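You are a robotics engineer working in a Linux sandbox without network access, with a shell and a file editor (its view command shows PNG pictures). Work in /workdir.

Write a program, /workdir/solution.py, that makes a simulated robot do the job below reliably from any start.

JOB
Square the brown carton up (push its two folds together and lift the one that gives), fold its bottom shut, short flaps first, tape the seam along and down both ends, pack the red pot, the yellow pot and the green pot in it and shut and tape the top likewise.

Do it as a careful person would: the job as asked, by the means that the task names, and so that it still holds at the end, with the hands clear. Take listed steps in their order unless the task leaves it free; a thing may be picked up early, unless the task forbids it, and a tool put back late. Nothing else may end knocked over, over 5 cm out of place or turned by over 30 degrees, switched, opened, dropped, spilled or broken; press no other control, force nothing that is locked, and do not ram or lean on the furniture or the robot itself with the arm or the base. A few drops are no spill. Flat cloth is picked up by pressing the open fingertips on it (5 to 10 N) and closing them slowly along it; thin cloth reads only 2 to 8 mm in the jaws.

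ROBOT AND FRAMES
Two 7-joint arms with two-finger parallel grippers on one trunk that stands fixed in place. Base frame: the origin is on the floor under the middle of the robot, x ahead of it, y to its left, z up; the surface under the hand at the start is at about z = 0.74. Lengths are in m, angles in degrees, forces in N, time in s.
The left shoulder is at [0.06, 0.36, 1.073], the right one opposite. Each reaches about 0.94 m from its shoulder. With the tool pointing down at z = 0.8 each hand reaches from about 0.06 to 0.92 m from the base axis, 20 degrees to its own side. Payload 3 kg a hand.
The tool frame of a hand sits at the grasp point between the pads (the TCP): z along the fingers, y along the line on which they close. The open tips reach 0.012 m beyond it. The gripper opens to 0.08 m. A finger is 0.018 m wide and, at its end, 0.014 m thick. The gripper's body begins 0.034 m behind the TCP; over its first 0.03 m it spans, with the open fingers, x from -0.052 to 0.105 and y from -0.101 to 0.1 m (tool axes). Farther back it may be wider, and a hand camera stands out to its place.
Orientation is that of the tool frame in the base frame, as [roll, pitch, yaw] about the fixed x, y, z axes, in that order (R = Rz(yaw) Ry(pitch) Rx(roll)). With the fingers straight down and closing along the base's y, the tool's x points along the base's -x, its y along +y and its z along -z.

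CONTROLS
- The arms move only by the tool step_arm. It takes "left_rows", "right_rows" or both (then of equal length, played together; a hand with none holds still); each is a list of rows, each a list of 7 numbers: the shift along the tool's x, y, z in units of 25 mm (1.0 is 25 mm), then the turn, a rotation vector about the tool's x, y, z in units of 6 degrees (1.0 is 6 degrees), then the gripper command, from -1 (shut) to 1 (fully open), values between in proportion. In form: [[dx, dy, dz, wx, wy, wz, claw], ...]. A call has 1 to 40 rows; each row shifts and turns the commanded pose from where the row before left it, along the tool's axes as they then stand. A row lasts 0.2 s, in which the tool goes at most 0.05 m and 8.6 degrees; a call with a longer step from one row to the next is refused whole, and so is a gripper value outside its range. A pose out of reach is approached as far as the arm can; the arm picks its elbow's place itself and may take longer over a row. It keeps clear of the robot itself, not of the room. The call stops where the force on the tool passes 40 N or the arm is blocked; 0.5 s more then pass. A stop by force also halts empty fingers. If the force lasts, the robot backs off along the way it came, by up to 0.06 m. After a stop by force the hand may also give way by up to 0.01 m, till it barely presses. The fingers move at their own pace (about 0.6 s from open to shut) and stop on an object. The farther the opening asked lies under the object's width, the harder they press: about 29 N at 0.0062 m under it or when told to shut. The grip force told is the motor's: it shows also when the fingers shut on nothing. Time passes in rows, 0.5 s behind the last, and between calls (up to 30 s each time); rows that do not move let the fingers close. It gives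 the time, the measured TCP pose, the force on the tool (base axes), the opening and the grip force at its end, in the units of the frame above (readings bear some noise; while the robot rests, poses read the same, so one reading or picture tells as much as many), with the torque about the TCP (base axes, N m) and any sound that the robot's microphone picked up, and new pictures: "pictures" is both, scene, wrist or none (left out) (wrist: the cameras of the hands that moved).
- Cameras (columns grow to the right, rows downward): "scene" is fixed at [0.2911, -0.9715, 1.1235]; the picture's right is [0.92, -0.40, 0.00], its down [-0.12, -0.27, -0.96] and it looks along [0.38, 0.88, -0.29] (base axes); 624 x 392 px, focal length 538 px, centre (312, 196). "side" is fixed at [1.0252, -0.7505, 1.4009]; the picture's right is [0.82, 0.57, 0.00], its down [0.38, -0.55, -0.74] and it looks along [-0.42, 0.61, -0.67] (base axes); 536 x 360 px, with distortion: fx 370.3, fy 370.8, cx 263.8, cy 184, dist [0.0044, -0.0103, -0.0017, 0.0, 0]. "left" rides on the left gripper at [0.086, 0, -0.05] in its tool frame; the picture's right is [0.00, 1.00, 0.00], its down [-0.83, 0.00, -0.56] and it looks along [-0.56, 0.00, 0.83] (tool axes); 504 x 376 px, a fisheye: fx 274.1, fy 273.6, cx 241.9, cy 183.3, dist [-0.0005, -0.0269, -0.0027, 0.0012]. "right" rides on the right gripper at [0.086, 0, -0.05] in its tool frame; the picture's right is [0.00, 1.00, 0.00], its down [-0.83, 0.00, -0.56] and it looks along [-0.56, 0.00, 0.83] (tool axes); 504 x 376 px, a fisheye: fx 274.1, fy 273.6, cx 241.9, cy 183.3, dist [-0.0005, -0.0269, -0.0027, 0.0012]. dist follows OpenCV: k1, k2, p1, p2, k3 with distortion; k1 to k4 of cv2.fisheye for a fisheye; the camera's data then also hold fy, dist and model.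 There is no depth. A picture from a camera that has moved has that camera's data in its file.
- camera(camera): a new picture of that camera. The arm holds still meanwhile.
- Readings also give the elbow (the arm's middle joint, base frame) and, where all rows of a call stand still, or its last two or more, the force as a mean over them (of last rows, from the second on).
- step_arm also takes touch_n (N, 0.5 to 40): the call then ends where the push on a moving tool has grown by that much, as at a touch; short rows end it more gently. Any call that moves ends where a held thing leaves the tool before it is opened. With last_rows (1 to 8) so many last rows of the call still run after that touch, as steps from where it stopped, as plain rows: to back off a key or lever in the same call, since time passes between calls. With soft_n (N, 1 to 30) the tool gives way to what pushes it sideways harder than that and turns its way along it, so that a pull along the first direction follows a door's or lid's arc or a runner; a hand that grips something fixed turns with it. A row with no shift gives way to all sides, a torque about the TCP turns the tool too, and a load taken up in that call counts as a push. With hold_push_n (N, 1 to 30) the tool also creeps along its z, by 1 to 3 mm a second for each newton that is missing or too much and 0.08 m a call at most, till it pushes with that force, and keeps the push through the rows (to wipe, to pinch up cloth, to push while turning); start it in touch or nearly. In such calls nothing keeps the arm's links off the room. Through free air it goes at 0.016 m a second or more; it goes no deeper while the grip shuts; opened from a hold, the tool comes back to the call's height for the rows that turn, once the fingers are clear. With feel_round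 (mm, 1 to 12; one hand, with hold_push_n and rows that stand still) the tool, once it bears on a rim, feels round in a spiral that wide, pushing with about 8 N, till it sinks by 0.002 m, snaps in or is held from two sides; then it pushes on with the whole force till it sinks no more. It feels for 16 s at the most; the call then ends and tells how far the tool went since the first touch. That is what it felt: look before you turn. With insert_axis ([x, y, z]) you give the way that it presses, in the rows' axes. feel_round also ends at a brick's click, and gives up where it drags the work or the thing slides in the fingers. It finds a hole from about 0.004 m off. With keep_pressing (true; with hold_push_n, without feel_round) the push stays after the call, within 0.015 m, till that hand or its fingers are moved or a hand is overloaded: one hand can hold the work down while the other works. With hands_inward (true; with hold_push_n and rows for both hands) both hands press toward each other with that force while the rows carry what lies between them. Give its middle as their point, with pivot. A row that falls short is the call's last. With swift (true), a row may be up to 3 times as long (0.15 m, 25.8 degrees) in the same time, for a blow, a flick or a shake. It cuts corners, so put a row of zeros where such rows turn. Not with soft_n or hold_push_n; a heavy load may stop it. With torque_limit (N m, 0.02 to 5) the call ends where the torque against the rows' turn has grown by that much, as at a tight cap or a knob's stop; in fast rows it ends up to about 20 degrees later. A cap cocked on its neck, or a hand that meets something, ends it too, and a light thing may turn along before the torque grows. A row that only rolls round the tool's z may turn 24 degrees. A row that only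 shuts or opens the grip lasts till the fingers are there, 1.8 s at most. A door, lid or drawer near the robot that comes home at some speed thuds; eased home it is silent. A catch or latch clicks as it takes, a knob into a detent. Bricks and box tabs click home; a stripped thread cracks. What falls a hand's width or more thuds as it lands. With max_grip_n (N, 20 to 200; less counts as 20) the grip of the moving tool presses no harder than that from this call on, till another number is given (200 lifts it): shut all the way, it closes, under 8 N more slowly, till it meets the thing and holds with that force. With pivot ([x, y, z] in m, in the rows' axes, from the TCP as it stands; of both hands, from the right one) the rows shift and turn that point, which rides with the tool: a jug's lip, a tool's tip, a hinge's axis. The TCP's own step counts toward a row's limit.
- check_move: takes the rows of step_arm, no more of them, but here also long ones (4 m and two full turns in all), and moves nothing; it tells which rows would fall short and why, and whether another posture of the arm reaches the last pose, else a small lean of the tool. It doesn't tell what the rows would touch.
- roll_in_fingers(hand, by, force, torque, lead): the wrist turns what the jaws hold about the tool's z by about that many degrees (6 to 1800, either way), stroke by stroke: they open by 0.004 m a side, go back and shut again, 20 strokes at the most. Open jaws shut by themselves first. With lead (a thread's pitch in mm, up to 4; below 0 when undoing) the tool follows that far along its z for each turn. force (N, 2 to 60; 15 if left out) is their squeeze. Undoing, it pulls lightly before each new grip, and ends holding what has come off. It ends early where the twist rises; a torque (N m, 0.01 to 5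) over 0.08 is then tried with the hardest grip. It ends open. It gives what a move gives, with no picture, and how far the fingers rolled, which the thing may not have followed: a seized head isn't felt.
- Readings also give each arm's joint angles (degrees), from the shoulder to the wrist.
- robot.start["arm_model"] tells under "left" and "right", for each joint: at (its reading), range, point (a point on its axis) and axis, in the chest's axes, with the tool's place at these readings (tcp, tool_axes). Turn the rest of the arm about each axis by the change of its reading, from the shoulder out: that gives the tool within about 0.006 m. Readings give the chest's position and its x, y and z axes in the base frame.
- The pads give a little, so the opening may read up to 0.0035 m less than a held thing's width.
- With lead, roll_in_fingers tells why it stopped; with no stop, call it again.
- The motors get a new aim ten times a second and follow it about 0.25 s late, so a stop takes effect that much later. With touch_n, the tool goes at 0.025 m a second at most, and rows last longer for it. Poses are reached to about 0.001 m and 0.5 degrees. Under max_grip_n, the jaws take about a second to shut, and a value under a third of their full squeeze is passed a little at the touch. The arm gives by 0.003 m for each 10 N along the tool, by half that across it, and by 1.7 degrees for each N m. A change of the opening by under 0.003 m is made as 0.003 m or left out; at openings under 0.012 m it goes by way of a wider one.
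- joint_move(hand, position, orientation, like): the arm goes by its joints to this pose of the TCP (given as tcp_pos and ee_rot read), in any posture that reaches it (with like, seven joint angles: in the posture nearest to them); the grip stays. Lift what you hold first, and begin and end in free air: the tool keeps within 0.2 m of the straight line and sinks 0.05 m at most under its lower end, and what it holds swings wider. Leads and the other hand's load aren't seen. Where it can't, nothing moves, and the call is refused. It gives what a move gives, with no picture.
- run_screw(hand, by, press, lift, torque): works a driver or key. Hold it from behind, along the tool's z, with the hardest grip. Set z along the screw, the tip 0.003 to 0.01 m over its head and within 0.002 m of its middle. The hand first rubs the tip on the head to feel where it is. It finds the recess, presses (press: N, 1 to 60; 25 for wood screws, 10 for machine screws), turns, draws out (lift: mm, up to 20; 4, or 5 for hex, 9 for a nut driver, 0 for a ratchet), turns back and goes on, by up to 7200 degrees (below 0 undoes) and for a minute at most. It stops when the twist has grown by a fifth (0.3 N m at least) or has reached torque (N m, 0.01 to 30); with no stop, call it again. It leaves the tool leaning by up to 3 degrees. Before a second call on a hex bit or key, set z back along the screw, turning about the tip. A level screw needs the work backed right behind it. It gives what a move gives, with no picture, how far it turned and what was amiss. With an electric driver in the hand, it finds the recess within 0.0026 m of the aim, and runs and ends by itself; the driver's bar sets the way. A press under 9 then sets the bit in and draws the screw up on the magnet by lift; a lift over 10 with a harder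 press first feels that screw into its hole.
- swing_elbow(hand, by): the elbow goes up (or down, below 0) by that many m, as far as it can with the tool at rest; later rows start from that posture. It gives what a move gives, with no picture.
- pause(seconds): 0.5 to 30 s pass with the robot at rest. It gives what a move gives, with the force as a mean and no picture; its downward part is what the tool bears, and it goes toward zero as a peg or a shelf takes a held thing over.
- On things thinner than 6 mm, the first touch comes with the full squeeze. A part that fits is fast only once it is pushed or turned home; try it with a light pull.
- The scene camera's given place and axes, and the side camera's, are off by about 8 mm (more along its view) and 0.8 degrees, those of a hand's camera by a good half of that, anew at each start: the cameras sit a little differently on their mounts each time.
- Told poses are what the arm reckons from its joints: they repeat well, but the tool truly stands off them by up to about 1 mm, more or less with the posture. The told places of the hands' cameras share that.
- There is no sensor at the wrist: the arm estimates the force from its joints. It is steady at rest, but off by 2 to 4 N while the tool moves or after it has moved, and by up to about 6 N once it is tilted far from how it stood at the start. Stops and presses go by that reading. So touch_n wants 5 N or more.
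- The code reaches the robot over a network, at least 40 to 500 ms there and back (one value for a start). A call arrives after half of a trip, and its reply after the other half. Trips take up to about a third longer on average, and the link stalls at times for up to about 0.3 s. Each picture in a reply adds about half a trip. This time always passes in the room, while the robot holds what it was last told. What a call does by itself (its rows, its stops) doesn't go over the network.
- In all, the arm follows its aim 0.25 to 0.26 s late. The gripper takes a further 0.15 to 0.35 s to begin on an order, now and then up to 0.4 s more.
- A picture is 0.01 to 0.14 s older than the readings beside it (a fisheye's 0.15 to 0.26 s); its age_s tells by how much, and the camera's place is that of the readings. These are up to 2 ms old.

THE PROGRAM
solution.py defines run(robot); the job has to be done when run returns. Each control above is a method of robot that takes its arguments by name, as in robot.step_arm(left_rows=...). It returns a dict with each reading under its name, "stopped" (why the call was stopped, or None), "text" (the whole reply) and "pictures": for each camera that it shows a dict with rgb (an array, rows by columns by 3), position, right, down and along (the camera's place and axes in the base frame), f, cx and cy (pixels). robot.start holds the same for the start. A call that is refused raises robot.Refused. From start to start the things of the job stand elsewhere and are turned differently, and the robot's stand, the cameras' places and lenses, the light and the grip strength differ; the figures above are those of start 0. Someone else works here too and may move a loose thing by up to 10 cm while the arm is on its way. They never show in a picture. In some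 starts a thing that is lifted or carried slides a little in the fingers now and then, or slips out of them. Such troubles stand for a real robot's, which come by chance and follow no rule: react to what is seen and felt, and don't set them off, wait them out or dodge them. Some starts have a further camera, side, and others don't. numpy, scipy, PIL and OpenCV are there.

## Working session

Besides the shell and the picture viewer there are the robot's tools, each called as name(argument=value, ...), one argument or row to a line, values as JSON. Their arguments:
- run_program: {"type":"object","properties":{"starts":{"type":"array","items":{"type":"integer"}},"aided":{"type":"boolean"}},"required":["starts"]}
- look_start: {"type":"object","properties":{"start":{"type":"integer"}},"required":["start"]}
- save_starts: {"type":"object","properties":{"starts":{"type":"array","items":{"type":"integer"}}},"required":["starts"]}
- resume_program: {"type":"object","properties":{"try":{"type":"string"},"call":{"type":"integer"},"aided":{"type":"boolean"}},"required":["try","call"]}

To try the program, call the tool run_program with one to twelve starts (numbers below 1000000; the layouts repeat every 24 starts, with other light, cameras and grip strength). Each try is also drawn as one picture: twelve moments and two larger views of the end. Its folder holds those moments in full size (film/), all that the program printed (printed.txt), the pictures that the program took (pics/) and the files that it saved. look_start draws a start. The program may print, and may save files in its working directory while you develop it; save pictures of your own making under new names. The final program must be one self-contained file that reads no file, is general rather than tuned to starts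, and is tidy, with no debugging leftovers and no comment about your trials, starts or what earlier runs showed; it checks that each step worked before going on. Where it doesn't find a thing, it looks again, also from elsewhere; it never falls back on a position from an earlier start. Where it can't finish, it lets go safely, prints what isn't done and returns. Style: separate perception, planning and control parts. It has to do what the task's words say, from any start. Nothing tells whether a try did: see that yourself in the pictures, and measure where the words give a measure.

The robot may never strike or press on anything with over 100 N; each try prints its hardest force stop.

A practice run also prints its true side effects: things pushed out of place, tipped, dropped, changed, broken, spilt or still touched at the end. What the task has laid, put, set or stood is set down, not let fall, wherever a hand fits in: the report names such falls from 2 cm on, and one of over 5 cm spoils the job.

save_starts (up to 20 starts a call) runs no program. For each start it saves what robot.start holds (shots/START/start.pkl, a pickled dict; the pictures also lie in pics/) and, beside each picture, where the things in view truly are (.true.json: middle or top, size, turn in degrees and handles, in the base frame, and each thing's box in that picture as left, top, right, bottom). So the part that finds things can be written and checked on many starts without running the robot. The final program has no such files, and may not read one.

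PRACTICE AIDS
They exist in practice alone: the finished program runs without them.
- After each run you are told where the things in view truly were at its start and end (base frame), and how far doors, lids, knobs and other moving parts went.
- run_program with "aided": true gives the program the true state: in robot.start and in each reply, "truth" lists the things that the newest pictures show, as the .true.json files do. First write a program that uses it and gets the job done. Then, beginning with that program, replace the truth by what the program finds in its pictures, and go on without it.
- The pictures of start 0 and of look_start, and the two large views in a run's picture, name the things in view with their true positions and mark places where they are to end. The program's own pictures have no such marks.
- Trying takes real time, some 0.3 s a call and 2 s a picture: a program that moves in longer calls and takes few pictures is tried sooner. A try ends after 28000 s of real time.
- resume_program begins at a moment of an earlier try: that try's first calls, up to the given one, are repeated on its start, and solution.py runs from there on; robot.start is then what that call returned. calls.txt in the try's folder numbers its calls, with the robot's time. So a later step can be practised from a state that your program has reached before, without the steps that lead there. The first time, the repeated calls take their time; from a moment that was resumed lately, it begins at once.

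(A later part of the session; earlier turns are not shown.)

```bash
cd /workdir && cat src/1_common.py src/2_perception.py
```

```text
"""Squares up a flat carton, tapes its bottom, packs three pots and tapes its top.

Parts: geometry and sizes, perception (hand cameras), planning (arms, room, places,
tool paths), control (the robot's calls) and the job that ties them together.
Lengths are in m, angles in degrees, and all places are in the base frame.
"""
import collections
import contextlib
import copy
import functools
import itertools
import math
from dataclasses import dataclass, field, replace

import cv2
import numpy as np
from scipy.spatial.transform import Rotation

# ======================================================================================
# Geometry and sizes
# ======================================================================================

X, Y, Z = np.eye(3)
HANDS = ("left", "right")
POTS = ("red", "yellow", "green")

TABLE = 0.74                                   # height of the table top
LENGTH, WIDTH, HEIGHT = 0.22, 0.15, 0.102      # inside of the carton
CARD = 0.003                                   # thickness of its board
FLAP = 0.076                                   # from a flap's hinge to its free edge
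SHORT_DROP = 0.004                             # the short flaps hinge that far under the rim
POT_RADIUS, POT_HEIGHT = 0.0275, 0.04
GUN_MIDDLE = TABLE + 0.029                     # height of the lying gun's middle plane
ROLL, ROLLER = (0.129, 0.027), (0.234, -0.032)  # ahead and left of the handle's middle
GUN_GRIP = 0.052                               # the grip, ahead of the handle's middle


class Failure(Exception):
    """A step did not work."""


def vec(*values):
    return np.array(values, float)


def unit(v):
    return np.asarray(v, float) / np.linalg.norm(v)


def sind(angle):
    return math.sin(math.radians(angle))


def cosd(angle):
    return math.cos(math.radians(angle))


def wrap(angle, period=360.0):
    return (angle + period / 2) % period - period / 2


def heading(yaw):
    """The level unit vector with that yaw."""
    return vec(cosd(yaw), sind(yaw), 0)


def yaw_of(v):
    return math.degrees(math.atan2(v[1], v[0]))


def at_height(point, z):
    return vec(point[0], point[1], z)


def apart(p, q):
    """The distance of two points as seen from above."""
    return math.hypot(p[0] - q[0], p[1] - q[1])


def turn(axis, angle):
    return Rotation.from_rotvec(unit(axis) * angle, degrees=True).as_matrix()


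def rotvec(matrix):
    return Rotation.from_matrix(matrix).as_rotvec()


def euler(axes):
    """Roll, pitch and yaw of these axes."""
    yaw = yaw_of(axes[:, 0]) if apart(axes[:, 0], Z) > 1e-6 else 0.0
    rest = turn(Z, -yaw) @ axes
    return [math.degrees(math.atan2(-rest[1, 2], rest[1, 1])), math.degrees(math.atan2(-rest[2, 0], rest[0, 0])), yaw]


def frame(z, x):
    """Axes (as columns) with that z and an x as near as can be to the given one."""
    z = unit(z)
    x = unit(x - z * np.dot(x, z))
    return np.column_stack([x, np.cross(z, x), z])


def leaning(toward, lean):
    """Tool axes with the camera on the side `toward` and the wrist leaning to that side."""
    return frame(-Z * cosd(lean) - toward * sind(lean), toward)


@dataclass
class Thing:
    """Something that lies or stands on the table."""
    x: float
    y: float
    yaw: float = 0.0

    @property
    def ahead(self):
        return heading(self.yaw)

    @property
    def left(self):
        return heading(self.yaw + 90)

    def point(self, ahead=0.0, left=0.0, z=TABLE):
        return vec(self.x, self.y, z) + ahead * self.ahead + left * self.left


@dataclass
class Tube(Thing):
    """The carton on its side: the middle of the wall beneath, with the right fold ahead."""
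    skew: float = 2.3                          # 0 is flat and 90 square

    def solids(self):
        slant = WIDTH / 2 * (self.ahead * cosd(self.skew) + Z * sind(self.skew))
        return carton_solids(self.point(z=TABLE + CARD) + slant, self.ahead, Z, self.left,
                             self.skew, [0] * 4, [0] * 4)

    def freedom(self):
        """The values that a fit may change, and by how much."""
        return vec(self.x, self.y, self.yaw, self.skew), vec(0.02, 0.02, 8, min(self.skew / 3, 10))

    def changed(self, values):
        return Tube(*values)


@dataclass
class Box(Thing):
    """The carton standing, with its seam ahead. Flap angles count inward from upright."""
    skew: float = 90.0
    closed_below: bool = False
    long_flaps: tuple = (0.0, 0.0)             # right, left
    short_flaps: tuple = (0.0, 0.0)            # far, near

    @property
    def rim(self):
        return TABLE + HEIGHT + (0.001 if self.closed_below else FLAP - 0.001)

    def solids(self):
        upper = [self.long_flaps[0], self.short_flaps[0], self.long_flaps[1], self.short_flaps[1]]
        solids = carton_solids(self.point(z=self.rim - HEIGHT / 2), self.ahead, self.left, Z,
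                               self.skew, upper, [0] * 4)
        if not self.closed_below:
            return solids
        floor = Solid.block(self.point(-LENGTH / 2, -WIDTH / 2), LENGTH * self.ahead, WIDTH * self.left, CARD * Z)
        return [solid for i, solid in enumerate(solids) if i % 3 < 2] + [floor]

    def freedom(self):
        """The values that a fit may change, and by how much."""
        values = vec(self.x, self.y, self.yaw, self.skew, *self.long_flaps, *self.short_flaps)
        return values, vec(0.02, 0.02, 8, 0.2 if self.closed_below else 8, 10, 10, 10, 10)

    def changed(self, values):
        return Box(*values[:4], self.closed_below, tuple(values[4:6]), tuple(values[6:]))


@dataclass
class Room:
    """The table's near edge, the walls at its sides and the leaflet that stands on it."""
    edge: float
    left: float
    right: float
    leaflet: Thing = None

    def region(self, margin):
        """The ranges of x and y in which things are looked for."""
        return (self.edge + margin, self.edge + 0.55), (self.right + margin, self.left - margin)

    def holds(self, points):
        """Whether the points lie over the table."""
        (near, far), (right, left) = self.region(0.01)
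        x, y = points[..., 0], points[..., 1]
        return (x > near) & (x < far) & (y > right) & (y < left)


@dataclass
class Scene:
    """What is known of the room and of the loose things in it."""
    room: Room
    carton: Thing = None
    gun: Thing = None
    pots: dict = field(default_factory=dict)

    def solids(self):
        pots = [solid for pot in self.pots.values() for solid in pot_solids(pot)]
        return self.carton.solids() + lying_gun_solids(self.gun) + pots


class Solid:
    """A convex prism: a ring of corners, swept along a vector."""

    def __init__(self, ring, sweep):
        self.corners = np.vstack([ring, ring + sweep])

    @classmethod
    def block(cls, corner, a, b, c):
        return cls(corner + np.array([0 * a, a, a + b, b]), c)

    @classmethod
    def cylinder(cls, foot, radius, height, axes=np.eye(3), sides=24):
        angles = np.arange(sides) * 2 * np.pi / sides
        ring = np.outer(np.cos(angles), axes[:, 0]) + np.outer(np.sin(angles), axes[:, 1])
        return cls(foot + radius * (1 + 3.3 / sides ** 2) * ring, height * axes[:, 2])

    def faces(self):
        """Outward normals and offsets: the sides, then the two ends."""
        k = len(self.corners) // 2
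        ring = self.corners[:k]
        sides = np.roll(ring, -1, axis=0) - ring
        end = np.cross(sides[0], sides[1])
        normals = np.vstack([np.cross(sides, self.corners[k] - ring[0]), end, end])
        points = np.vstack([ring, ring[0], self.corners[k]])
        outward = np.sign(np.sum(normals * (points - self.corners.mean(axis=0)), axis=1))
        normals *= (outward / np.linalg.norm(normals, axis=1))[:, None]
        return normals, np.sum(normals * points, axis=1)

    def outline(self, eye):
        """The edges, as pairs of corner numbers, that bound the solid as seen from there."""
        normals, offsets = self.faces()
        seen = normals @ eye > offsets
        k = len(self.corners) // 2
        i = np.arange(k)
        j = (i + 1) % k
        return np.vstack([np.c_[i, j][seen[i] != seen[k]],
                          np.c_[i + k, j + k][seen[i] != seen[k + 1]],
                          np.c_[j, j + k][seen[i] != seen[j]]])

    def range(self, eye, rays):
        """How far each ray goes till it meets the solid (infinite where it misses)."""
        normals, offsets = self.faces()
        rate = rays @ normals.T
        steps = (offsets - normals @ eye) / np.where(rate == 0, 1e-12, rate)
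        enter = np.where(rate < 0, steps, 0).max(axis=-1)
        leave = np.where(rate >= 0, steps, np.inf).min(axis=-1)
        return np.where(enter < leave, enter, np.inf)


def carton_solids(middle, along, across, up, skew, upper, lower):
    """Walls and flaps; `upper` and `lower` hold four flap angles each, going round."""
    slant = WIDTH * (along * cosd(skew) + across * sind(skew))
    first = middle - (LENGTH * along + slant) / 2
    corners = [first, first + LENGTH * along, first + LENGTH * along + slant, first + slant]
    hand = np.dot(np.cross(along, across), up)
    solids = []
    for i, start in enumerate(corners):
        side = corners[(i + 1) % 4] - start
        way = unit(side)
        out = hand * np.cross(way, up)
        solids.append(Solid.block(start - HEIGHT / 2 * up - 0.001 * way, side + 0.002 * way,
                                  HEIGHT * up, CARD * out))
        hinge = HEIGHT / 2 - SHORT_DROP * (i % 2)
        for end, angle in ((up, upper[i]), (-up, lower[i])):
            solids.append(Solid.block(
                start + 0.0027 * way + hinge * end, side - 0.0054 * way,
                FLAP * (end * cosd(angle) - out * sind(angle)),
                CARD * (out * cosd(angle) + end * sind(angle))))
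    return solids


def pot_solids(pot, foot=TABLE):
    return [Solid.cylinder(pot.point(z=foot), POT_RADIUS - 0.0012, POT_HEIGHT - 0.01),
            Solid.cylinder(pot.point(z=foot + POT_HEIGHT - 0.01), POT_RADIUS, 0.01)]


def gun_solids(middle, axes):
    """Handle, roll and roller; the axes point ahead, to the roll's side and across."""
    def place(*offsets):
        return middle + axes @ vec(*offsets)
    half = [(0.0065, -0.017), (0.0105, -0.013), (0.0105, 0.013), (0.0065, 0.017)]
    ring = [place(-0.058, sign * a, sign * b) for sign in (1, -1) for a, b in half]
    return [Solid(np.array(ring), 0.118 * axes[:, 0]),
            Solid.cylinder(place(*ROLL, -0.0255), 0.0528, 0.051, axes),
            Solid.cylinder(place(*ROLLER, -0.027), 0.012, 0.054, axes, sides=12)]


def lying_gun_solids(gun):
    return gun_solids(gun.point(z=GUN_MIDDLE), turn(Z, gun.yaw))


def leaflet_solids(leaflet):
    """The tent behind the middle of its front foot; ahead points away from the robot."""
    ring = np.array([leaflet.point(0, -0.21), leaflet.point(0.193, -0.21),
                     leaflet.point(0.0965, -0.21, TABLE + 0.265)])
    return [Solid(ring, 0.42 * leaflet.left)]


# ======================================================================================
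# Perception
# ======================================================================================

def colour_masks(rgb):
    """The picture in units of the table's colour, and a mask for each colour of the job."""
    smooth = cv2.GaussianBlur(rgb.astype(np.float32), (0, 0), 0.8) + 2
    blueness = np.log(smooth[..., 2] / smooth[..., 0])
    lit = smooth[..., 1] > 50
    table = np.median(smooth[lit & (blueness > np.percentile(blueness[lit], 95) - 0.08)], axis=0)
    light = np.log(smooth / table)
    red, blue, level = light[..., 0] - light[..., 1], light[..., 2] - light[..., 1], light[..., 1]
    masks = {
        "table": (np.abs(red) < 0.06) & (np.abs(blue) < 0.09) & (red - blue < 0.11) & (level > -1.2),
        "card": (red > 0.26) & (red < 0.5) & (blue < -0.34) & (blue > -0.68) & (level > -1.5),
        "red": (red > 0.55) & (blue > -0.65) & (red > -1.8 * blue),
        "yellow": (red > 0.05) & (red < 0.47) & (blue < -0.7),
        "green": (red < -0.17) & (blue < -0.25),
        "orange": (red > 0.47) & (blue < -0.6) & (red < -1.3 * blue),
        "white": (red > 0.03) & (red < 0.18) & (blue > -0.22) & (red - blue > 0.08) & (level > 0.05),
    }
    return rgb.astype(np.float32) / table, masks


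class View:
    """A fisheye picture. `mount` is its camera's shared, learnt error of place and aim."""

    def __init__(self, picture, mount):
        self.image, self.masks = colour_masks(picture["rgb"])
        self.mount = mount
        self.told_eye = np.array(picture["position"], float)
        told = np.array([picture["right"], picture["down"], picture["along"]], float)
        self.told_axes = Rotation.from_matrix(told).as_matrix()
        self.focal = vec(picture["f"], picture.get("fy", picture["f"]))
        self.centre = vec(picture["cx"], picture["cy"])
        self.lens = np.r_[np.asarray(picture["dist"], float)[::-1], 1.0]

    @property
    def eye(self):
        return self.told_eye + self.mount[:3] @ self.told_axes

    @property
    def axes(self):
        return Rotation.from_rotvec(self.mount[3:]).as_matrix() @ self.told_axes

    def project(self, points):
        local = (points - self.eye) @ self.axes.T
        radius = np.hypot(local[..., 0], local[..., 1]) + 1e-12
        angle = np.minimum(np.arctan2(radius, local[..., 2]), 1.6)
        bent = angle * np.polyval(self.lens, angle ** 2)
        return local[..., :2] * (bent / radius)[..., None] * self.focal + self.centre

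    def rays(self, pixels):
        flat = (np.asarray(pixels, float) - self.centre) / self.focal
        bent = np.hypot(flat[..., 0], flat[..., 1]) + 1e-12
        angle = bent = np.minimum(bent, 1.3)
        for _ in range(8):
            angle = bent / np.polyval(self.lens, angle ** 2)
        sideways = flat / (np.linalg.norm(flat, axis=-1, keepdims=True) + 1e-12) * np.sin(angle)[..., None]
        return np.concatenate([sideways, np.cos(angle)[..., None]], axis=-1) @ self.axes

    def on_level(self, pixels, z):
        rays = self.rays(pixels)
        return self.eye + rays * ((z - self.eye[2]) / np.minimum(rays[..., 2], -1e-3))[..., None]

    def sample(self, image, pixels):
        """Values between the pixels; zero outside the picture."""
        grid = np.atleast_3d(np.moveaxis(pixels, -1, 0)).astype(np.float32)
        values = cv2.remap(image.astype(np.float32), grid[0], grid[1], cv2.INTER_LINEAR)
        return values.reshape(pixels.shape[:-1] + image.shape[2:])

    def shows(self, colour, points):
        """Whether the picture has that colour where these points are."""
        return self.sample(self.masks[colour], self.project(points)) > 0.5

    def without(self, solids):
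        """The view with no colours where these solids are."""
        hidden = np.zeros(self.image.shape[:2], np.uint8)
        for solid in solids:
            cv2.fillConvexPoly(hidden, cv2.convexHull(self.project(solid.corners).astype(np.int32)), 1)
        shown = cv2.dilate(hidden, np.ones((7, 7))) == 0
        view = copy.copy(self)
        view.masks = {colour: mask & shown for colour, mask in self.masks.items()}
        return view


def covered(solids, eye, rays):
    return np.min([solid.range(eye, rays) for solid in solids], axis=0) < np.inf


def outline_samples(view, solids):
    """Points on the solids' common outline: weights of their corners, pixels and normals."""
    corners = np.vstack([solid.corners for solid in solids])
    weights, middles, ways, first = [], [], [], 0
    for solid in solids:
        for i, j in solid.outline(view.eye) + first:
            count = int(np.clip(np.linalg.norm(np.diff(view.project(corners[[i, j]]), axis=0)) / 5, 1, 40))
            share = (np.arange(count) + 0.5) / count
            block = np.zeros((count, len(corners)))
            block[:, i], block[:, j] = 1 - share, share
            weights.append(block)
            middles += [solid.corners.mean(axis=0)] * count
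            ways += [unit(corners[j] - corners[i])] * count
        first += len(solid.corners)
    weights = np.vstack(weights)
    points = weights @ corners
    pixels = view.project(points)
    tangents = view.project(points + 1e-4 * np.array(ways)) - pixels
    normals = tangents[:, ::-1] * (1, -1) / (np.linalg.norm(tangents, axis=1, keepdims=True) + 1e-12)
    inward = view.project(points + 1e-3 * (np.array(middles) - points)) - pixels
    normals *= -np.sign(np.sum(normals * inward, axis=1))[:, None]
    inside = np.all((pixels > 3) & (pixels < np.array(view.image.shape[1::-1]) - 4), axis=1)
    keep = inside & ~covered(solids, view.eye, view.rays(pixels + 0.3 * normals))
    return weights[keep], pixels[keep], normals[keep]


def find_edges(view, pixels, normals, reach):
    """For each outline point, how far along its normal the table begins, if it does."""
    offsets = np.arange(-reach - 4, reach + 5)
    line = pixels[:, None] + offsets[:, None] * normals[:, None]
    colours = view.sample(view.image, line)
    table = view.sample(view.masks["table"], line)
    slope = np.zeros(table.shape)
    slope[:, 1:-1] = np.linalg.norm(colours[:, 2:] - colours[:, :-2], axis=2)
    k = np.arange(4, len(offsets) - 4)
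    fits = (table[:, k + 3] + table[:, k + 4] > 0.9) & (table[:, k - 1] + table[:, k - 2] < 0.8)
    peak = (slope[:, k] >= slope[:, k - 1]) & (slope[:, k] >= slope[:, k + 1]) & (slope[:, k] > 0.12)
    score = fits * peak * np.sqrt(slope[:, k]) / (1 + (offsets[k] / reach) ** 2)
    best, rows = k[score.argmax(axis=1)], np.arange(len(pixels))
    before, top, after = (slope[rows, best + step] for step in (-1, 0, 1))
    return offsets[best] + 0.5 * (after - before) / (2 * top - before - after + 1e-9), score.max(axis=1) > 0


def fit_outline(build, start, slack, views, reaches=(16, 8, 4, 3, 3), mounts=()):
    """Adjusts a model's values till its outline lies on the edges seen against the table.

    `build` makes the solids from the values and `slack` says how far each may be off.
    The cameras' `mounts` are adjusted along with them. Gives the values and the share
    of the outline's edges that agree.
    """
    count = len(start)
    prior = np.concatenate([start] + [np.zeros(6) for _ in mounts])
    slack = np.concatenate([slack] + [np.repeat([0.004, 0.008], 3) for _ in mounts])
    values = np.concatenate([start, *mounts])

    def model(trial):
        for i, mount in enumerate(mounts):
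            mount[:] = trial[count + 6 * i:count + 6 * i + 6]
        return build(trial[:count])

    def misses(trial, matches):
        corners = np.vstack([solid.corners for solid in model(trial)])
        return np.concatenate([np.sum((view.project(weights @ corners) - found) * normals, axis=1)
                               for view, weights, found, normals in matches])

    agreement = 0.0
    for reach in reaches:
        solids, matches = model(values), []
        for view in views:
            weights, pixels, normals = outline_samples(view, solids)
            if len(pixels):
                shift, seen = find_edges(view, pixels, normals, reach)
                matches.append((view, weights[seen], (pixels + shift[:, None] * normals)[seen], normals[seen]))
        if sum(len(match[1]) for match in matches) < 8:
            return values[:count], 0.0
        error = misses(values, matches)
        slopes = np.column_stack([(misses(values + 0.001 * step, matches) - error) / 0.001
                                  for step in np.diag(slack)])
        change = np.zeros(len(values))
        for _ in range(8):
            trust = 1 / (1 + ((error + slopes @ change) / (0.2 * reach)) ** 2)
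            change = -np.linalg.solve(slopes.T @ (slopes * trust[:, None]) + 4 * np.eye(len(values)),
                                      slopes.T @ (trust * error) + 4 * (values - prior) / slack)
        values = values + change * slack
        agreement = np.mean(np.abs(error + slopes @ change) < 1.5)
    model(values)
    return values[:count], agreement


def overlap(views, solids, colours, room):
    """How well the solids cover what has these colours, and nothing of the bare table (0 to 1)."""
    right = wrong = 0
    for view in views:
        pixels = np.stack(np.meshgrid(*(np.arange(0, n, 3) for n in view.image.shape[1::-1])), axis=-1)
        inside = covered(solids, view.eye, view.rays(pixels))
        around = cv2.dilate(inside.astype(np.uint8), np.ones((11, 11))).astype(bool) & ~inside
        around &= room.holds(view.on_level(pixels, TABLE))
        coloured = np.any([view.masks[colour][::3, ::3] for colour in colours], axis=0)
        right += np.sum(inside & coloured)
        wrong += np.sum(inside & view.masks["table"][::3, ::3]) + np.sum(around & coloured)
    return right / (right + wrong + 15)


def search(views, marks, region, step, yaws):
    """The pose in the region at which marked points of a thing best show their colours."""
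    xs, ys = (np.arange(low, high + step / 2, step) for low, high in region)
    places = np.stack(np.meshgrid(xs, ys, [0.0], indexing="ij"), axis=-1).reshape(-1, 1, 3)
    scores = np.zeros((len(yaws), len(places)))
    for view in views:
        for colour, points, weight in marks:
            votes = view.masks[colour].astype(np.float32)
            if colour != "table" and weight > 0:
                votes -= view.masks["table"]
            for i, yaw in enumerate(yaws):
                scores[i] += weight * view.sample(votes, view.project(places + points @ turn(Z, yaw).T)).mean(axis=1)
    i, j = np.unravel_index(scores.argmax(), scores.shape)
    return Thing(*places[j, 0, :2], yaws[i])


def circle(x, y, z, radius, count=8):
    angles = np.arange(count) * 2 * np.pi / count
    return np.c_[x + radius * np.cos(angles), y + radius * np.sin(angles), np.full(count, z)]


def pose_of(thing):
    return vec(thing.x, thing.y, thing.yaw)


def find_room(views):
    """The table's near edge and its sides, and the leaflet."""
    xs, ys = np.arange(0.2, 1.0, 0.005), np.arange(-1.2, 0.9, 0.005)
    grid = np.stack(np.meshgrid(xs, ys, [TABLE], indexing="ij"), axis=-1)[:, :, 0]
    table = np.any([view.shows("table", grid) for view in views], axis=0).astype(np.uint8)
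    table = cv2.morphologyEx(table, cv2.MORPH_OPEN, np.ones((7, 7))).astype(bool)
    if table.sum() < 4000:
        raise Failure("the table is not in view")
    edge = np.percentile(xs[table.argmax(axis=0)][table.any(axis=0)], 30)
    strip = table[(xs > edge + 0.03) & (xs < edge + 0.25)]
    room = Room(edge + 0.005, np.median(ys[::-1][strip[:, ::-1].argmax(axis=1)]), np.median(ys[strip.argmax(axis=1)]))

    across = np.linspace(-0.2, 0.2, 11)
    face = np.array([(0.364 * up, side, TABLE + up) for up in (0.008, 0.03, 0.1) for side in across])
    before = np.array([(-0.012, side, TABLE) for side in across])
    beside = np.array([(ahead, side, TABLE) for ahead in (0, 0.03) for side in (-0.23, 0.23)])
    marks = [("white", face, 2), ("white", before, -1), ("table", beside, 1)]
    guess = search(views, marks, ((edge + 0.2, edge + 0.65), (room.right, room.left)), 0.015, np.arange(-24, 25, 6))
    values, _ = fit_outline(lambda v: leaflet_solids(Thing(*v)), pose_of(guess), vec(0.02, 0.03, 5), views, (8, 4, 3))
    if overlap(views, leaflet_solids(Thing(*values)), ["white"], room) > 0.5:
        room.leaflet = Thing(*values)
    return room


def find_pot(views, colour, scene):
    """The pot of that colour, if it stands on the table."""
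    top = TABLE + POT_HEIGHT
    marks = [(colour, circle(0, 0, top, 0.021), 1), (colour, circle(0, 0, top, 0.04), -1),
             ("table", circle(0, 0, top, 0.04), 0.3), ("orange", circle(0, 0, top, 0.045), -1)]
    views = [view.without(lying_gun_solids(scene.gun)) for view in views] if scene.gun else views
    guess = search(views, marks, scene.room.region(0.02), 0.007, [0])
    values, agreement = fit_outline(lambda v: pot_solids(Thing(*v)), pose_of(guess)[:2], vec(0.01, 0.01), views, (10, 5, 3, 3))
    pot = Thing(*values)
    return pot if agreement > 0.6 and overlap(views, pot_solids(pot), [colour], scene.room) > 0.55 else None


def find_gun(views, room):
    """The tape gun, if it lies on the table."""
    top = GUN_MIDDLE + 0.0255
    handle = np.array([(ahead, 0, GUN_MIDDLE + 0.012) for ahead in np.linspace(-0.05, 0.05, 5)])
    hub = vec(*ROLL, 0)
    roll = search(views, [("orange", circle(0, 0, top, 0.044), 1), ("red", circle(0, 0, top, 0.022), 1)],
                  room.region(0.03), 0.008, [0])
    middle = search(views, [("red", handle - hub, 1)], ((roll.x, roll.x), (roll.y, roll.y)), 1, np.arange(-180, 180, 2))
    start = vec(*middle.point(-hub[0], -hub[1])[:2], middle.yaw)
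    values, agreement = fit_outline(lambda v: lying_gun_solids(Thing(*v)), start, vec(0.01, 0.01, 4), views, (10, 5, 3, 3))
    gun = Thing(*values)
    return gun if agreement > 0.55 and overlap(views, lying_gun_solids(gun), ["red", "orange"], room) > 0.75 else None


def find_carton(views, guesses, room, spread=0.14, turns=30, least=0.85):
    """The carton in the best fitting of the guessed shapes, at the guessed place or near it."""
    def searched(guess):
        shares = np.random.default_rng(0).uniform(0.03, 0.97, (10, 3))
        inner = np.vstack([s.corners[0] + shares @ (s.corners[[1, 3, 4]] - s.corners[0]) for s in guess.solids()])
        place = search(views, [("card", (inner - guess.point(z=0)) @ turn(Z, guess.yaw), 1)],
                       [(c - spread, c + spread) for c in (guess.x, guess.y)],
                       0.014, guess.yaw + np.arange(-turns, turns + 1, 7.5))
        return replace(guess, x=place.x, y=place.y, yaw=place.yaw)

    best, best_worth = None, 0.0
    for start in itertools.chain(guesses, map(searched, guesses)):
        values, agreement = fit_outline(lambda v: start.changed(v).solids(), *start.freedom(), views, (20, 12, 6, 4, 3, 3))
        found = start.changed(values)
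        quality = overlap(views, found.solids(), ["card", "orange"], room)
        if quality > least and agreement > least - 0.45 and quality + 0.2 * agreement > best_worth:
            best, best_worth = found, quality + 0.2 * agreement
        if best_worth > 1.12:
            break
    return best


def calibrate(views, scene, mounts):
    """Learns the cameras' mounts from all that lies on the table, and sharpens its places."""
    colours = list(scene.pots)

    def things(v):
        pots = {colour: Thing(*v[6 + 2 * i:8 + 2 * i]) for i, colour in enumerate(colours)}
        return replace(scene, carton=Tube(*v[:3]), gun=Thing(*v[3:6]), pots=pots)

    start = np.concatenate([pose_of(scene.carton), pose_of(scene.gun)]
                           + [pose_of(scene.pots[colour])[:2] for colour in colours])
    slack = vec(*[0.02, 0.02, 5] * 2, *[0.02, 0.02] * len(colours))
    values, agreement = fit_outline(lambda v: things(v).solids(), start, slack, views, (16, 10, 6, 4, 3, 3), mounts)
    return things(values), agreement
```

```bash
cd /workdir && sed -n 1,360p src/3_planning.py
```

```text
# ======================================================================================
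# Planning: the arms and what they must keep clear of
# ======================================================================================

Pose = collections.namedtuple("Pose", "point axes opening")

OPEN = 0.08
DOWN = frame(-Z, -X)

# Balls (x, y, z, radius) that stand for a hand and for what it holds, in tool axes.
HAND_BALLS = [(0, y, z, 0.022) for y in (-0.08, -0.04, 0, 0.04, 0.08) for z in (-0.056, -0.09)] + [
    (0.088, 0, -0.065, 0.024), (-0.035, 0, -0.064, 0.022), (0, 0, -0.155, 0.046)]
GUN_BALLS = [(-0.077, 0.027, 0, 0.056), (-0.182, -0.032, 0, 0.028), (0.1, 0, 0, 0.02)]
POT_BALLS = [(0, 0, 0.014, 0.036)]


def shifted(pose, by, opening=None):
    return Pose(pose.point + by, pose.axes, pose.opening if opening is None else opening)


def tips_at(point, axes, opening):
    """The pose that puts the middle of the fingers' ends at that point."""
    return Pose(point - 0.012 * axes[:, 2], axes, opening)


def subdivide(starts, ways, step, turn_step):
    """Cuts the hands' ways into poses at most a step apart that belong together in time."""
    poses = {hand: [starts[hand]] for hand in ways}
    for goals in zip(*ways.values()):
        legs = {hand: (poses[hand][-1], goal, rotvec(poses[hand][-1].axes.T @ goal.axes))
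                for hand, goal in zip(ways, goals)}
        count = max(math.ceil(max(np.linalg.norm(b.point - a.point) / step,
                                  np.degrees(np.linalg.norm(twist)) / turn_step, 1) - 1e-6)
                    for a, b, twist in legs.values())
        for hand, (a, b, twist) in legs.items():
            poses[hand] += [Pose(a.point + (b.point - a.point) * k / count,
                                 a.axes @ Rotation.from_rotvec(twist * k / count).as_matrix(), b.opening)
                            for k in range(1, count + 1)]
    return {hand: way[1:] for hand, way in poses.items()}


def hand_balls(points, axes, opening, load=()):
    """The hand's balls (x, y, z, radius) for a row of tool poses."""
    fingers = [(0, side * (opening / 2 + out), z, radius) for side in (1, -1)
               for out, z, radius in ((0.007, 0.002, 0.009), (0.013, -0.022, 0.013))]
    local = np.array([*HAND_BALLS, *fingers, *load])
    centres = points[..., None, :] + local[:, :3] @ np.swapaxes(axes, -1, -2)
    return np.concatenate([centres, np.broadcast_to(local[:, 3:], centres.shape[:-1] + (1,))], axis=-1)


def gap_between(first, second):
    """The smallest gap between two sets of balls."""
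    distance = np.linalg.norm(first[..., :, None, :3] - second[..., None, :, :3], axis=-1)
    return (distance - first[..., :, None, 3] - second[..., None, :, 3]).min(axis=(-1, -2))


class Obstacles:
    """Blocks and cylinders, for measuring gaps to."""

    def __init__(self, solids):
        self.shapes = []
        for solid in solids:
            corners, k = solid.corners, len(solid.corners) // 2
            side, sweep = corners[1] - corners[0], corners[k] - corners[0]
            axes = frame(sweep, side)
            middle = corners.mean(axis=0)
            local = np.abs((corners - middle) @ axes)
            radius = np.hypot(local[:, 0], local[:, 1]).max() if k > 4 else 0.0
            self.shapes.append((middle, axes, local.max(axis=0) * ((0, 0, 1) if radius else 1), radius))

    def gap(self, balls):
        gap = np.full(balls.shape[:-2], 1.0)
        for middle, axes, half, radius in self.shapes:
            out = np.maximum(np.abs((balls[..., :3] - middle) @ axes) - half, 0)
            distance = np.hypot(np.maximum(np.hypot(out[..., 0], out[..., 1]) - radius, 0), out[..., 2])
            gap = np.minimum(gap, (distance - balls[..., 3]).min(axis=-1))
        return gap


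def fixed_solids(room):
    """The walls with their door posts, and the leaflet."""
    solids = [Solid.block(vec(room.edge + 0.72, -2, 0), X, 4 * Y, 3 * Z)]
    for y, out in ((room.left, Y), (room.right, -Y)):
        solids += [Solid.block(vec(room.edge - 0.06, y, 0), X, out, 3 * Z),
                   Solid.block(vec(room.edge - 0.07, y, 0) - 0.025 * out, 0.07 * X, out, 3 * Z)]
    if room.leaflet:
        ahead, left = room.leaflet.ahead, room.leaflet.left
        slope = 0.0965 * ahead + 0.265 * Z
        solids.append(Solid.block(room.leaflet.point(-0.006, -0.21), slope, 0.42 * left,
                                  0.3 * np.cross(left, unit(slope))))
    return solids


def loose_solids(scene):
    """The solids of the loose things, by name."""
    solids = {colour: pot_solids(pot) for colour, pot in scene.pots.items()}
    if scene.carton:
        solids["carton"] = scene.carton.solids()
    if scene.gun:
        solids["gun"] = lying_gun_solids(scene.gun)
    solids["table"] = [Solid.block(vec(scene.room.edge - 0.01, -2, TABLE), X, 4 * Y, -0.2 * Z)]
    return solids


def obstacles(scene, but=()):
    loose = [solid for name, solids in loose_solids(scene).items() if name not in but for solid in solids]
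    return Obstacles(fixed_solids(scene.room) + loose)


class Arm:
    """An arm's kinematics, worked out for many postures at a time."""

    RADII = vec(0.07, 0.07, 0.065, 0.065, 0.06, 0.055, 0.035, 0.05, 0.05, 0.048)

    def __init__(self, start, hand):
        model = start["arm_model"][hand]
        chest, origin = np.array(start["chest axes"], float), np.array(start["chest position"], float)
        self.zero = np.array(model["at"], float)
        self.low, self.high = np.array(model["range"], float).T
        self.pivots = np.array(model["point"]) @ chest + origin
        self.hinges = np.array([unit(axis) for axis in model["axis"]]) @ chest
        self.tcp = np.array(model["tcp"]) @ chest + origin
        self.tool = Rotation.from_matrix((np.array(model["tool_axes"]) @ chest).T).as_matrix()
        self.backward = -np.sign(self.hinges[6] @ self.tool[:, 2])     # the arms mirror each other
        self.crosses = np.array([np.cross(np.eye(3), axis) for axis in self.hinges])

    def chain(self, postures):
        """The tool's place and axes, and each joint's pivot and axis."""
        angles = np.radians(postures - self.zero)[..., None, None]
        turns = np.eye(3) + np.sin(angles) * self.crosses + (1 - np.cos(angles)) * (self.crosses @ self.crosses)
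        axes, shift, pivots, hinges = np.eye(3), np.zeros(postures.shape[:-1] + (3,)), [], []
        for i in range(7):
            pivots.append(axes @ self.pivots[i] + shift)
            axes = axes @ turns[..., i, :, :]
            hinges.append(axes @ self.hinges[i])
            shift = pivots[-1] - axes @ self.pivots[i]
        return axes @ self.tcp + shift, axes @ self.tool, np.stack(pivots, axis=-2), np.stack(hinges, axis=-2)

    def solve(self, postures, pose, rounds):
        """Moves the postures to the pose with the least joint motion, as the robot does.

        Gives them with what they miss the pose by and how freely they move there.
        """
        for k in range(rounds + 1):
            point, axes, pivots, hinges = self.chain(postures)
            miss = np.c_[pose.point - point, 0.3 * rotvec(pose.axes @ np.swapaxes(axes, 1, 2))]
            rates = np.concatenate([np.cross(hinges, point[:, None] - pivots), 0.3 * hinges], axis=2)
            square = np.swapaxes(rates, 1, 2) @ rates
            if k == rounds:
                return postures, np.linalg.norm(miss, axis=1), np.sqrt(np.abs(np.linalg.eigvalsh(square)[:, 0]))
            change = (rates @ np.linalg.solve(square + 1e-4 * np.eye(6), miss[..., None]))[..., 0]
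            change *= np.minimum(1, 0.4 / (np.abs(change).max(axis=1, keepdims=True) + 1e-9))
            postures = np.clip(postures + np.degrees(change), self.low, self.high)

    def postures(self, pose, near):
        """A spread of postures that reach the pose, with the elbow up and the shoulder forward."""
        seeds = np.random.default_rng(0).uniform((-50, -10, -70, 60, -150, 10, -190), (50, 50, 70, 150, 150, 130, 100), (150, 7))
        found, miss, _ = self.solve(np.vstack([near, seeds]), pose, 30)
        kept = []
        for posture in found[(miss < 5e-4) & (np.abs(found[:, 0]) < 115) & (np.abs(found[:, 2]) < 125)]:
            if all(np.abs(posture - other).max() > 7 for other in kept):
                kept.append(posture)
        return np.array(kept).reshape(-1, 7)

    def balls(self, postures):
        """Balls (x, y, z, radius) that stand for the links, without the hand."""
        _, _, pivots, hinges = self.chain(postures)
        shoulder, upper, elbow, wrist, flange = (pivots[..., i, :] for i in (1, 2, 3, 4, 6))
        bend, fork = hinges[..., 3, :], -hinges[..., 5, :]
        back, rear = self.backward * hinges[..., 4, :], self.backward * hinges[..., 6, :]
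        centres = np.stack([(shoulder + upper) / 2, upper, elbow + 0.05 * bend, elbow - 0.05 * bend,
                            wrist + 0.3 * back, wrist + 0.21 * back, wrist + 0.11 * back + 0.075 * fork,
                            wrist + 0.07 * fork, wrist, flange + 0.125 * rear], axis=-2)
        return np.concatenate([centres, np.broadcast_to(self.RADII[:, None], centres.shape[:-1] + (1,))], axis=-1)

    def all_balls(self, postures, load=()):
        return np.concatenate([self.balls(postures), hand_balls(*self.chain(postures)[:2], OPEN, load)], axis=-2)


class Planner:
    """Finds postures in which tool paths can be followed, and joint routes to them."""

    GAP = 0.04          # gaps, joint margins and mobilities from which on all is well
    MARGIN = 20.0
    MOBILITY = 0.06

    def __init__(self, start):
        self.arms = {hand: Arm(start, hand) for hand in HANDS}

    def hand_gap(self, path, around, load=()):
        return min(around.gap(hand_balls(pose.point, pose.axes, pose.opening, load)) for pose in path)

    def tracks(self, hand, path, now, around):
        """Each way to follow the path: its postures, and a score that is above 0 if it works."""
        arm = self.arms[hand]
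        postures = arm.postures(path[0], now)
        if not len(postures):
            return np.zeros((0, len(path), 7)), np.zeros(0)
        track, score = [], np.ones(len(postures))
        for pose in path:
            postures, miss, mobility = arm.solve(postures, pose, 3)
            margin = np.minimum(postures - arm.low, arm.high - postures).min(axis=1)
            score = np.min([score, (margin - 2) / self.MARGIN, mobility / self.MOBILITY - 0.1, 1.2 - miss / 0.001], axis=0)
            track.append(postures)
        track = np.stack(track, axis=1)
        return track, np.minimum(score, around.gap(arm.balls(track)).min(axis=1) / self.GAP)

    def postures(self, ways, now, scene, touched=(), load=(), apart_till=None):
        """The best postures to begin these ways in: (score, {hand: track of postures}).

        With `apart_till` the other arm stays where it is for only that many poses of the path.
        """
        starts = {hand: way[0] for hand, way in ways.items()}
        paths = subdivide(starts, ways, 0.04, 12)
        links = obstacles(scene, but=[name for name in touched if name in POTS or name == "gun"])
        untouched = obstacles(scene, but=[*touched, "table"])
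        limit = min(self.hand_gap(path, untouched, load) for path in paths.values()) / (self.GAP / 4)
        choices = {}
        for hand in HANDS:
            if hand not in ways:
                choices[hand] = [(1.0, 0.0, now[hand][None], self.arms[hand].all_balls(now[hand][None]))]
                continue
            tracks, scores = self.tracks(hand, paths[hand], now[hand], links)
            costs = 0.001 * np.linalg.norm(tracks[:, 0] - now[hand], axis=1)
            choices[hand] = [(scores[i], costs[i], tracks[i], self.arms[hand].all_balls(tracks[i, :apart_till], load))
                             for i in np.argsort(costs - scores)[:10]]
        best, best_worth = (-np.inf, {}), -np.inf
        for left, right in itertools.product(*choices.values()):
            arms_only = len(Arm.RADII)
            between = min(gap_between(left[3][:, :arms_only], right[3]).min(), gap_between(left[3], right[3][:, :arms_only]).min())
            score = min(left[0], right[0], between / self.GAP)
            worth = score + 0.2 * (left[0] + right[0]) - left[1] - right[1]
            if worth > best_worth:
                tracks = {hand: choice[2] for hand, choice in zip(HANDS, (left, right)) if hand in ways}
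                best, best_worth = (min(score, limit), tracks), worth
        return best

    def route(self, hand, now, goal, scene, load=()):
        """Postures that lead from the present one to the goal through free air, or None."""
        arm, around = self.arms[hand], obstacles(scene)
        other = next(self.arms[h].all_balls(now[h]) for h in HANDS if h != hand)

        def gaps(postures):
            balls = arm.all_balls(postures, load)
            return np.minimum(around.gap(balls), gap_between(balls, other))

        def free(first, last):
            share = np.linspace(0, 1, 21)[:, None]
            postures = first[:, None] + (last - first)[:, None] * share
            points = arm.chain(postures)[0]
            line = points[:, :1] + (points[:, -1:] - points[:, :1]) * share
            near_line = np.linalg.norm(points - line, axis=2).max(axis=1) < 0.17
            stays_up = points[..., 2].min(axis=1) > np.minimum(points[:, 0, 2], points[:, -1, 2]) - 0.04
            return near_line & stays_up & (gaps(postures).min(axis=1) > wanted)

        start = now[hand]
        wanted = min(0.035, gaps(start) - 0.004, gaps(goal) - 0.004)
        if gap_between(arm.all_balls(goal, load), other) < 0:
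            return None
        if free(start[None], goal[None])[0]:
            return [goal]
        random = np.random.default_rng(0)
        for count, spread in ((1, 12), (1, 25), (2, 15), (2, 28), (3, 15), (3, 28)):
            stops = np.linspace(start, goal, count + 2) + np.zeros((300, 1, 1))
            stops[:, 1:-1] += random.normal(0, spread, (300, 1, 7)) + random.normal(0, spread / 3, (300, count, 7))
            stops[:, 1:-1] = np.clip(stops[:, 1:-1], arm.low + 8, arm.high - 8)
            for k in range(count + 1):
                stops = stops[free(stops[:, k], stops[:, k + 1])] if len(stops) else stops
            if len(stops):
                return list(stops[np.linalg.norm(np.diff(stops, axis=1), axis=2).sum(axis=1).argmin(), 1:])
        return None


# ======================================================================================
# Planning: places
# ======================================================================================

SEAM_YAW = -21.0        # gives each arm one end and one side of the box


def gun_side(scene):
    """The y of the gun's leftmost point."""
    return max(solid.corners[:, 1].max() for solid in lying_gun_solids(scene.gun))


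def before_leaflet(room, right, left):
    """The least x of the leaflet's foot between these two y."""
    if room.leaflet is None:
        return room.edge + 0.7
    sides = np.clip([right, left], room.leaflet.y - 0.21, room.leaflet.y + 0.21) - room.leaflet.y
    return room.leaflet.x - (math.tan(math.radians(room.leaflet.yaw)) * sides).max()


def work_place(scene):
    """Where the box is to stand: in good reach of both arms, and clear of wall, gun and leaflet."""
    room = scene.room
    y = max(min(-0.06, room.left - 0.44), gun_side(scene) + 0.31)
    return Box(max(min(0.62, before_leaflet(room, y - 0.15, y) - 0.22), room.edge + 0.09), y, SEAM_YAW)


def opening_place(scene, place):
    """Where the flat carton is to lie, with room for the right hand between its fold and the gun."""
    gun = Obstacles(lying_gun_solids(scene.gun))
    for y in place.y - 0.06 + np.arange(0, 0.2, 0.01):
        x = min(0.63, before_leaflet(scene.room, y - 0.26, y + 0.22) - 0.165)
        flat = Tube(max(x, scene.room.edge + 0.09), y, -90.0)
        balls = np.vstack([hand_balls(*pose) for pose in joined(square_up(flat))["right"]])
        if gun.gap(balls) > 0.02 and y - 0.26 > gun_side(scene) + 0.03:
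            break
    return flat


class WorkSpace:
    """The room that the hands and the carton will need, which the pots have to leave."""

    def __init__(self, flat, place):
        tube, shut = replace(flat, skew=75), replace(place, long_flaps=(90, 90))
        wrist = [(0, 0, -0.215, 0.056)]
        balls = []
        for manoeuvre in (square_up(flat), stand_up(tube, place), turn_over(shut)):
            ways = joined(manoeuvre)
            for path in subdivide({hand: way[0] for hand, way in ways.items()}, ways, 0.03, 15).values():
                balls += [hand_balls(*pose, wrist) for pose in path]
        self.balls = np.vstack(balls)
        self.cartons = Obstacles(flat.solids() + replace(flat, skew=140).solids())
        self.place = place

    def allows(self, pot, margin=0.0):
        if (pot.point() - self.place.point()) @ self.place.left < 0.235 + margin:
            return False
        body = Solid.cylinder(pot.point(), POT_RADIUS + margin, POT_HEIGHT, sides=8)
        return (Obstacles([body]).gap(self.balls) > 0.008
                and self.cartons.gap(np.r_[pot.point(z=TABLE + 0.02), POT_RADIUS + margin][None]) > 0.025)


def parkings(scene, space):
    """The pots that are in the way, each with a free spot to take it to; the best pairs first."""
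    def spaced(spot, others):
        return all(apart(spot.point(), other.point()) > 0.087 for other in others)

    room, pots = scene.room, scene.pots
    settled = [colour for colour, pot in pots.items() if space.allows(pot) and pot.y < room.left - 0.075
               and all(apart(pot.point(), other.point()) > 0.075 for other in pots.values() if other is not pot)]
    if len(settled) == len(pots):
        return
    grid = [Thing(x, y) for x in np.arange(max(room.edge + 0.045, 0.47), 0.89, 0.015)
            for y in np.arange(room.left - 0.085, space.place.y + 0.12, -0.015)[::-1]]
    grid = [spot for spot in grid if space.allows(spot, margin=0.004)]
    for count, from_wall in itertools.product(range(len(settled), -1, -1), (0.17, 0.14, 0.11, 0.08)):
        for staying in itertools.combinations(settled, count):
            spots = []
            for spot in grid:
                if spot.y < room.left - from_wall and spaced(spot, spots + [pots[colour] for colour in staying]):
                    spots.append(spot)
            if len(spots) >= len(pots) - count:
                pairs = [(colour, spot) for colour in pots if colour not in staying for spot in spots[:len(pots) - count + 1]
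                         if spaced(spot, [pot for name, pot in pots.items() if name != colour])
                         and apart(spot.point(), pots[colour].point()) > 0.01]
```

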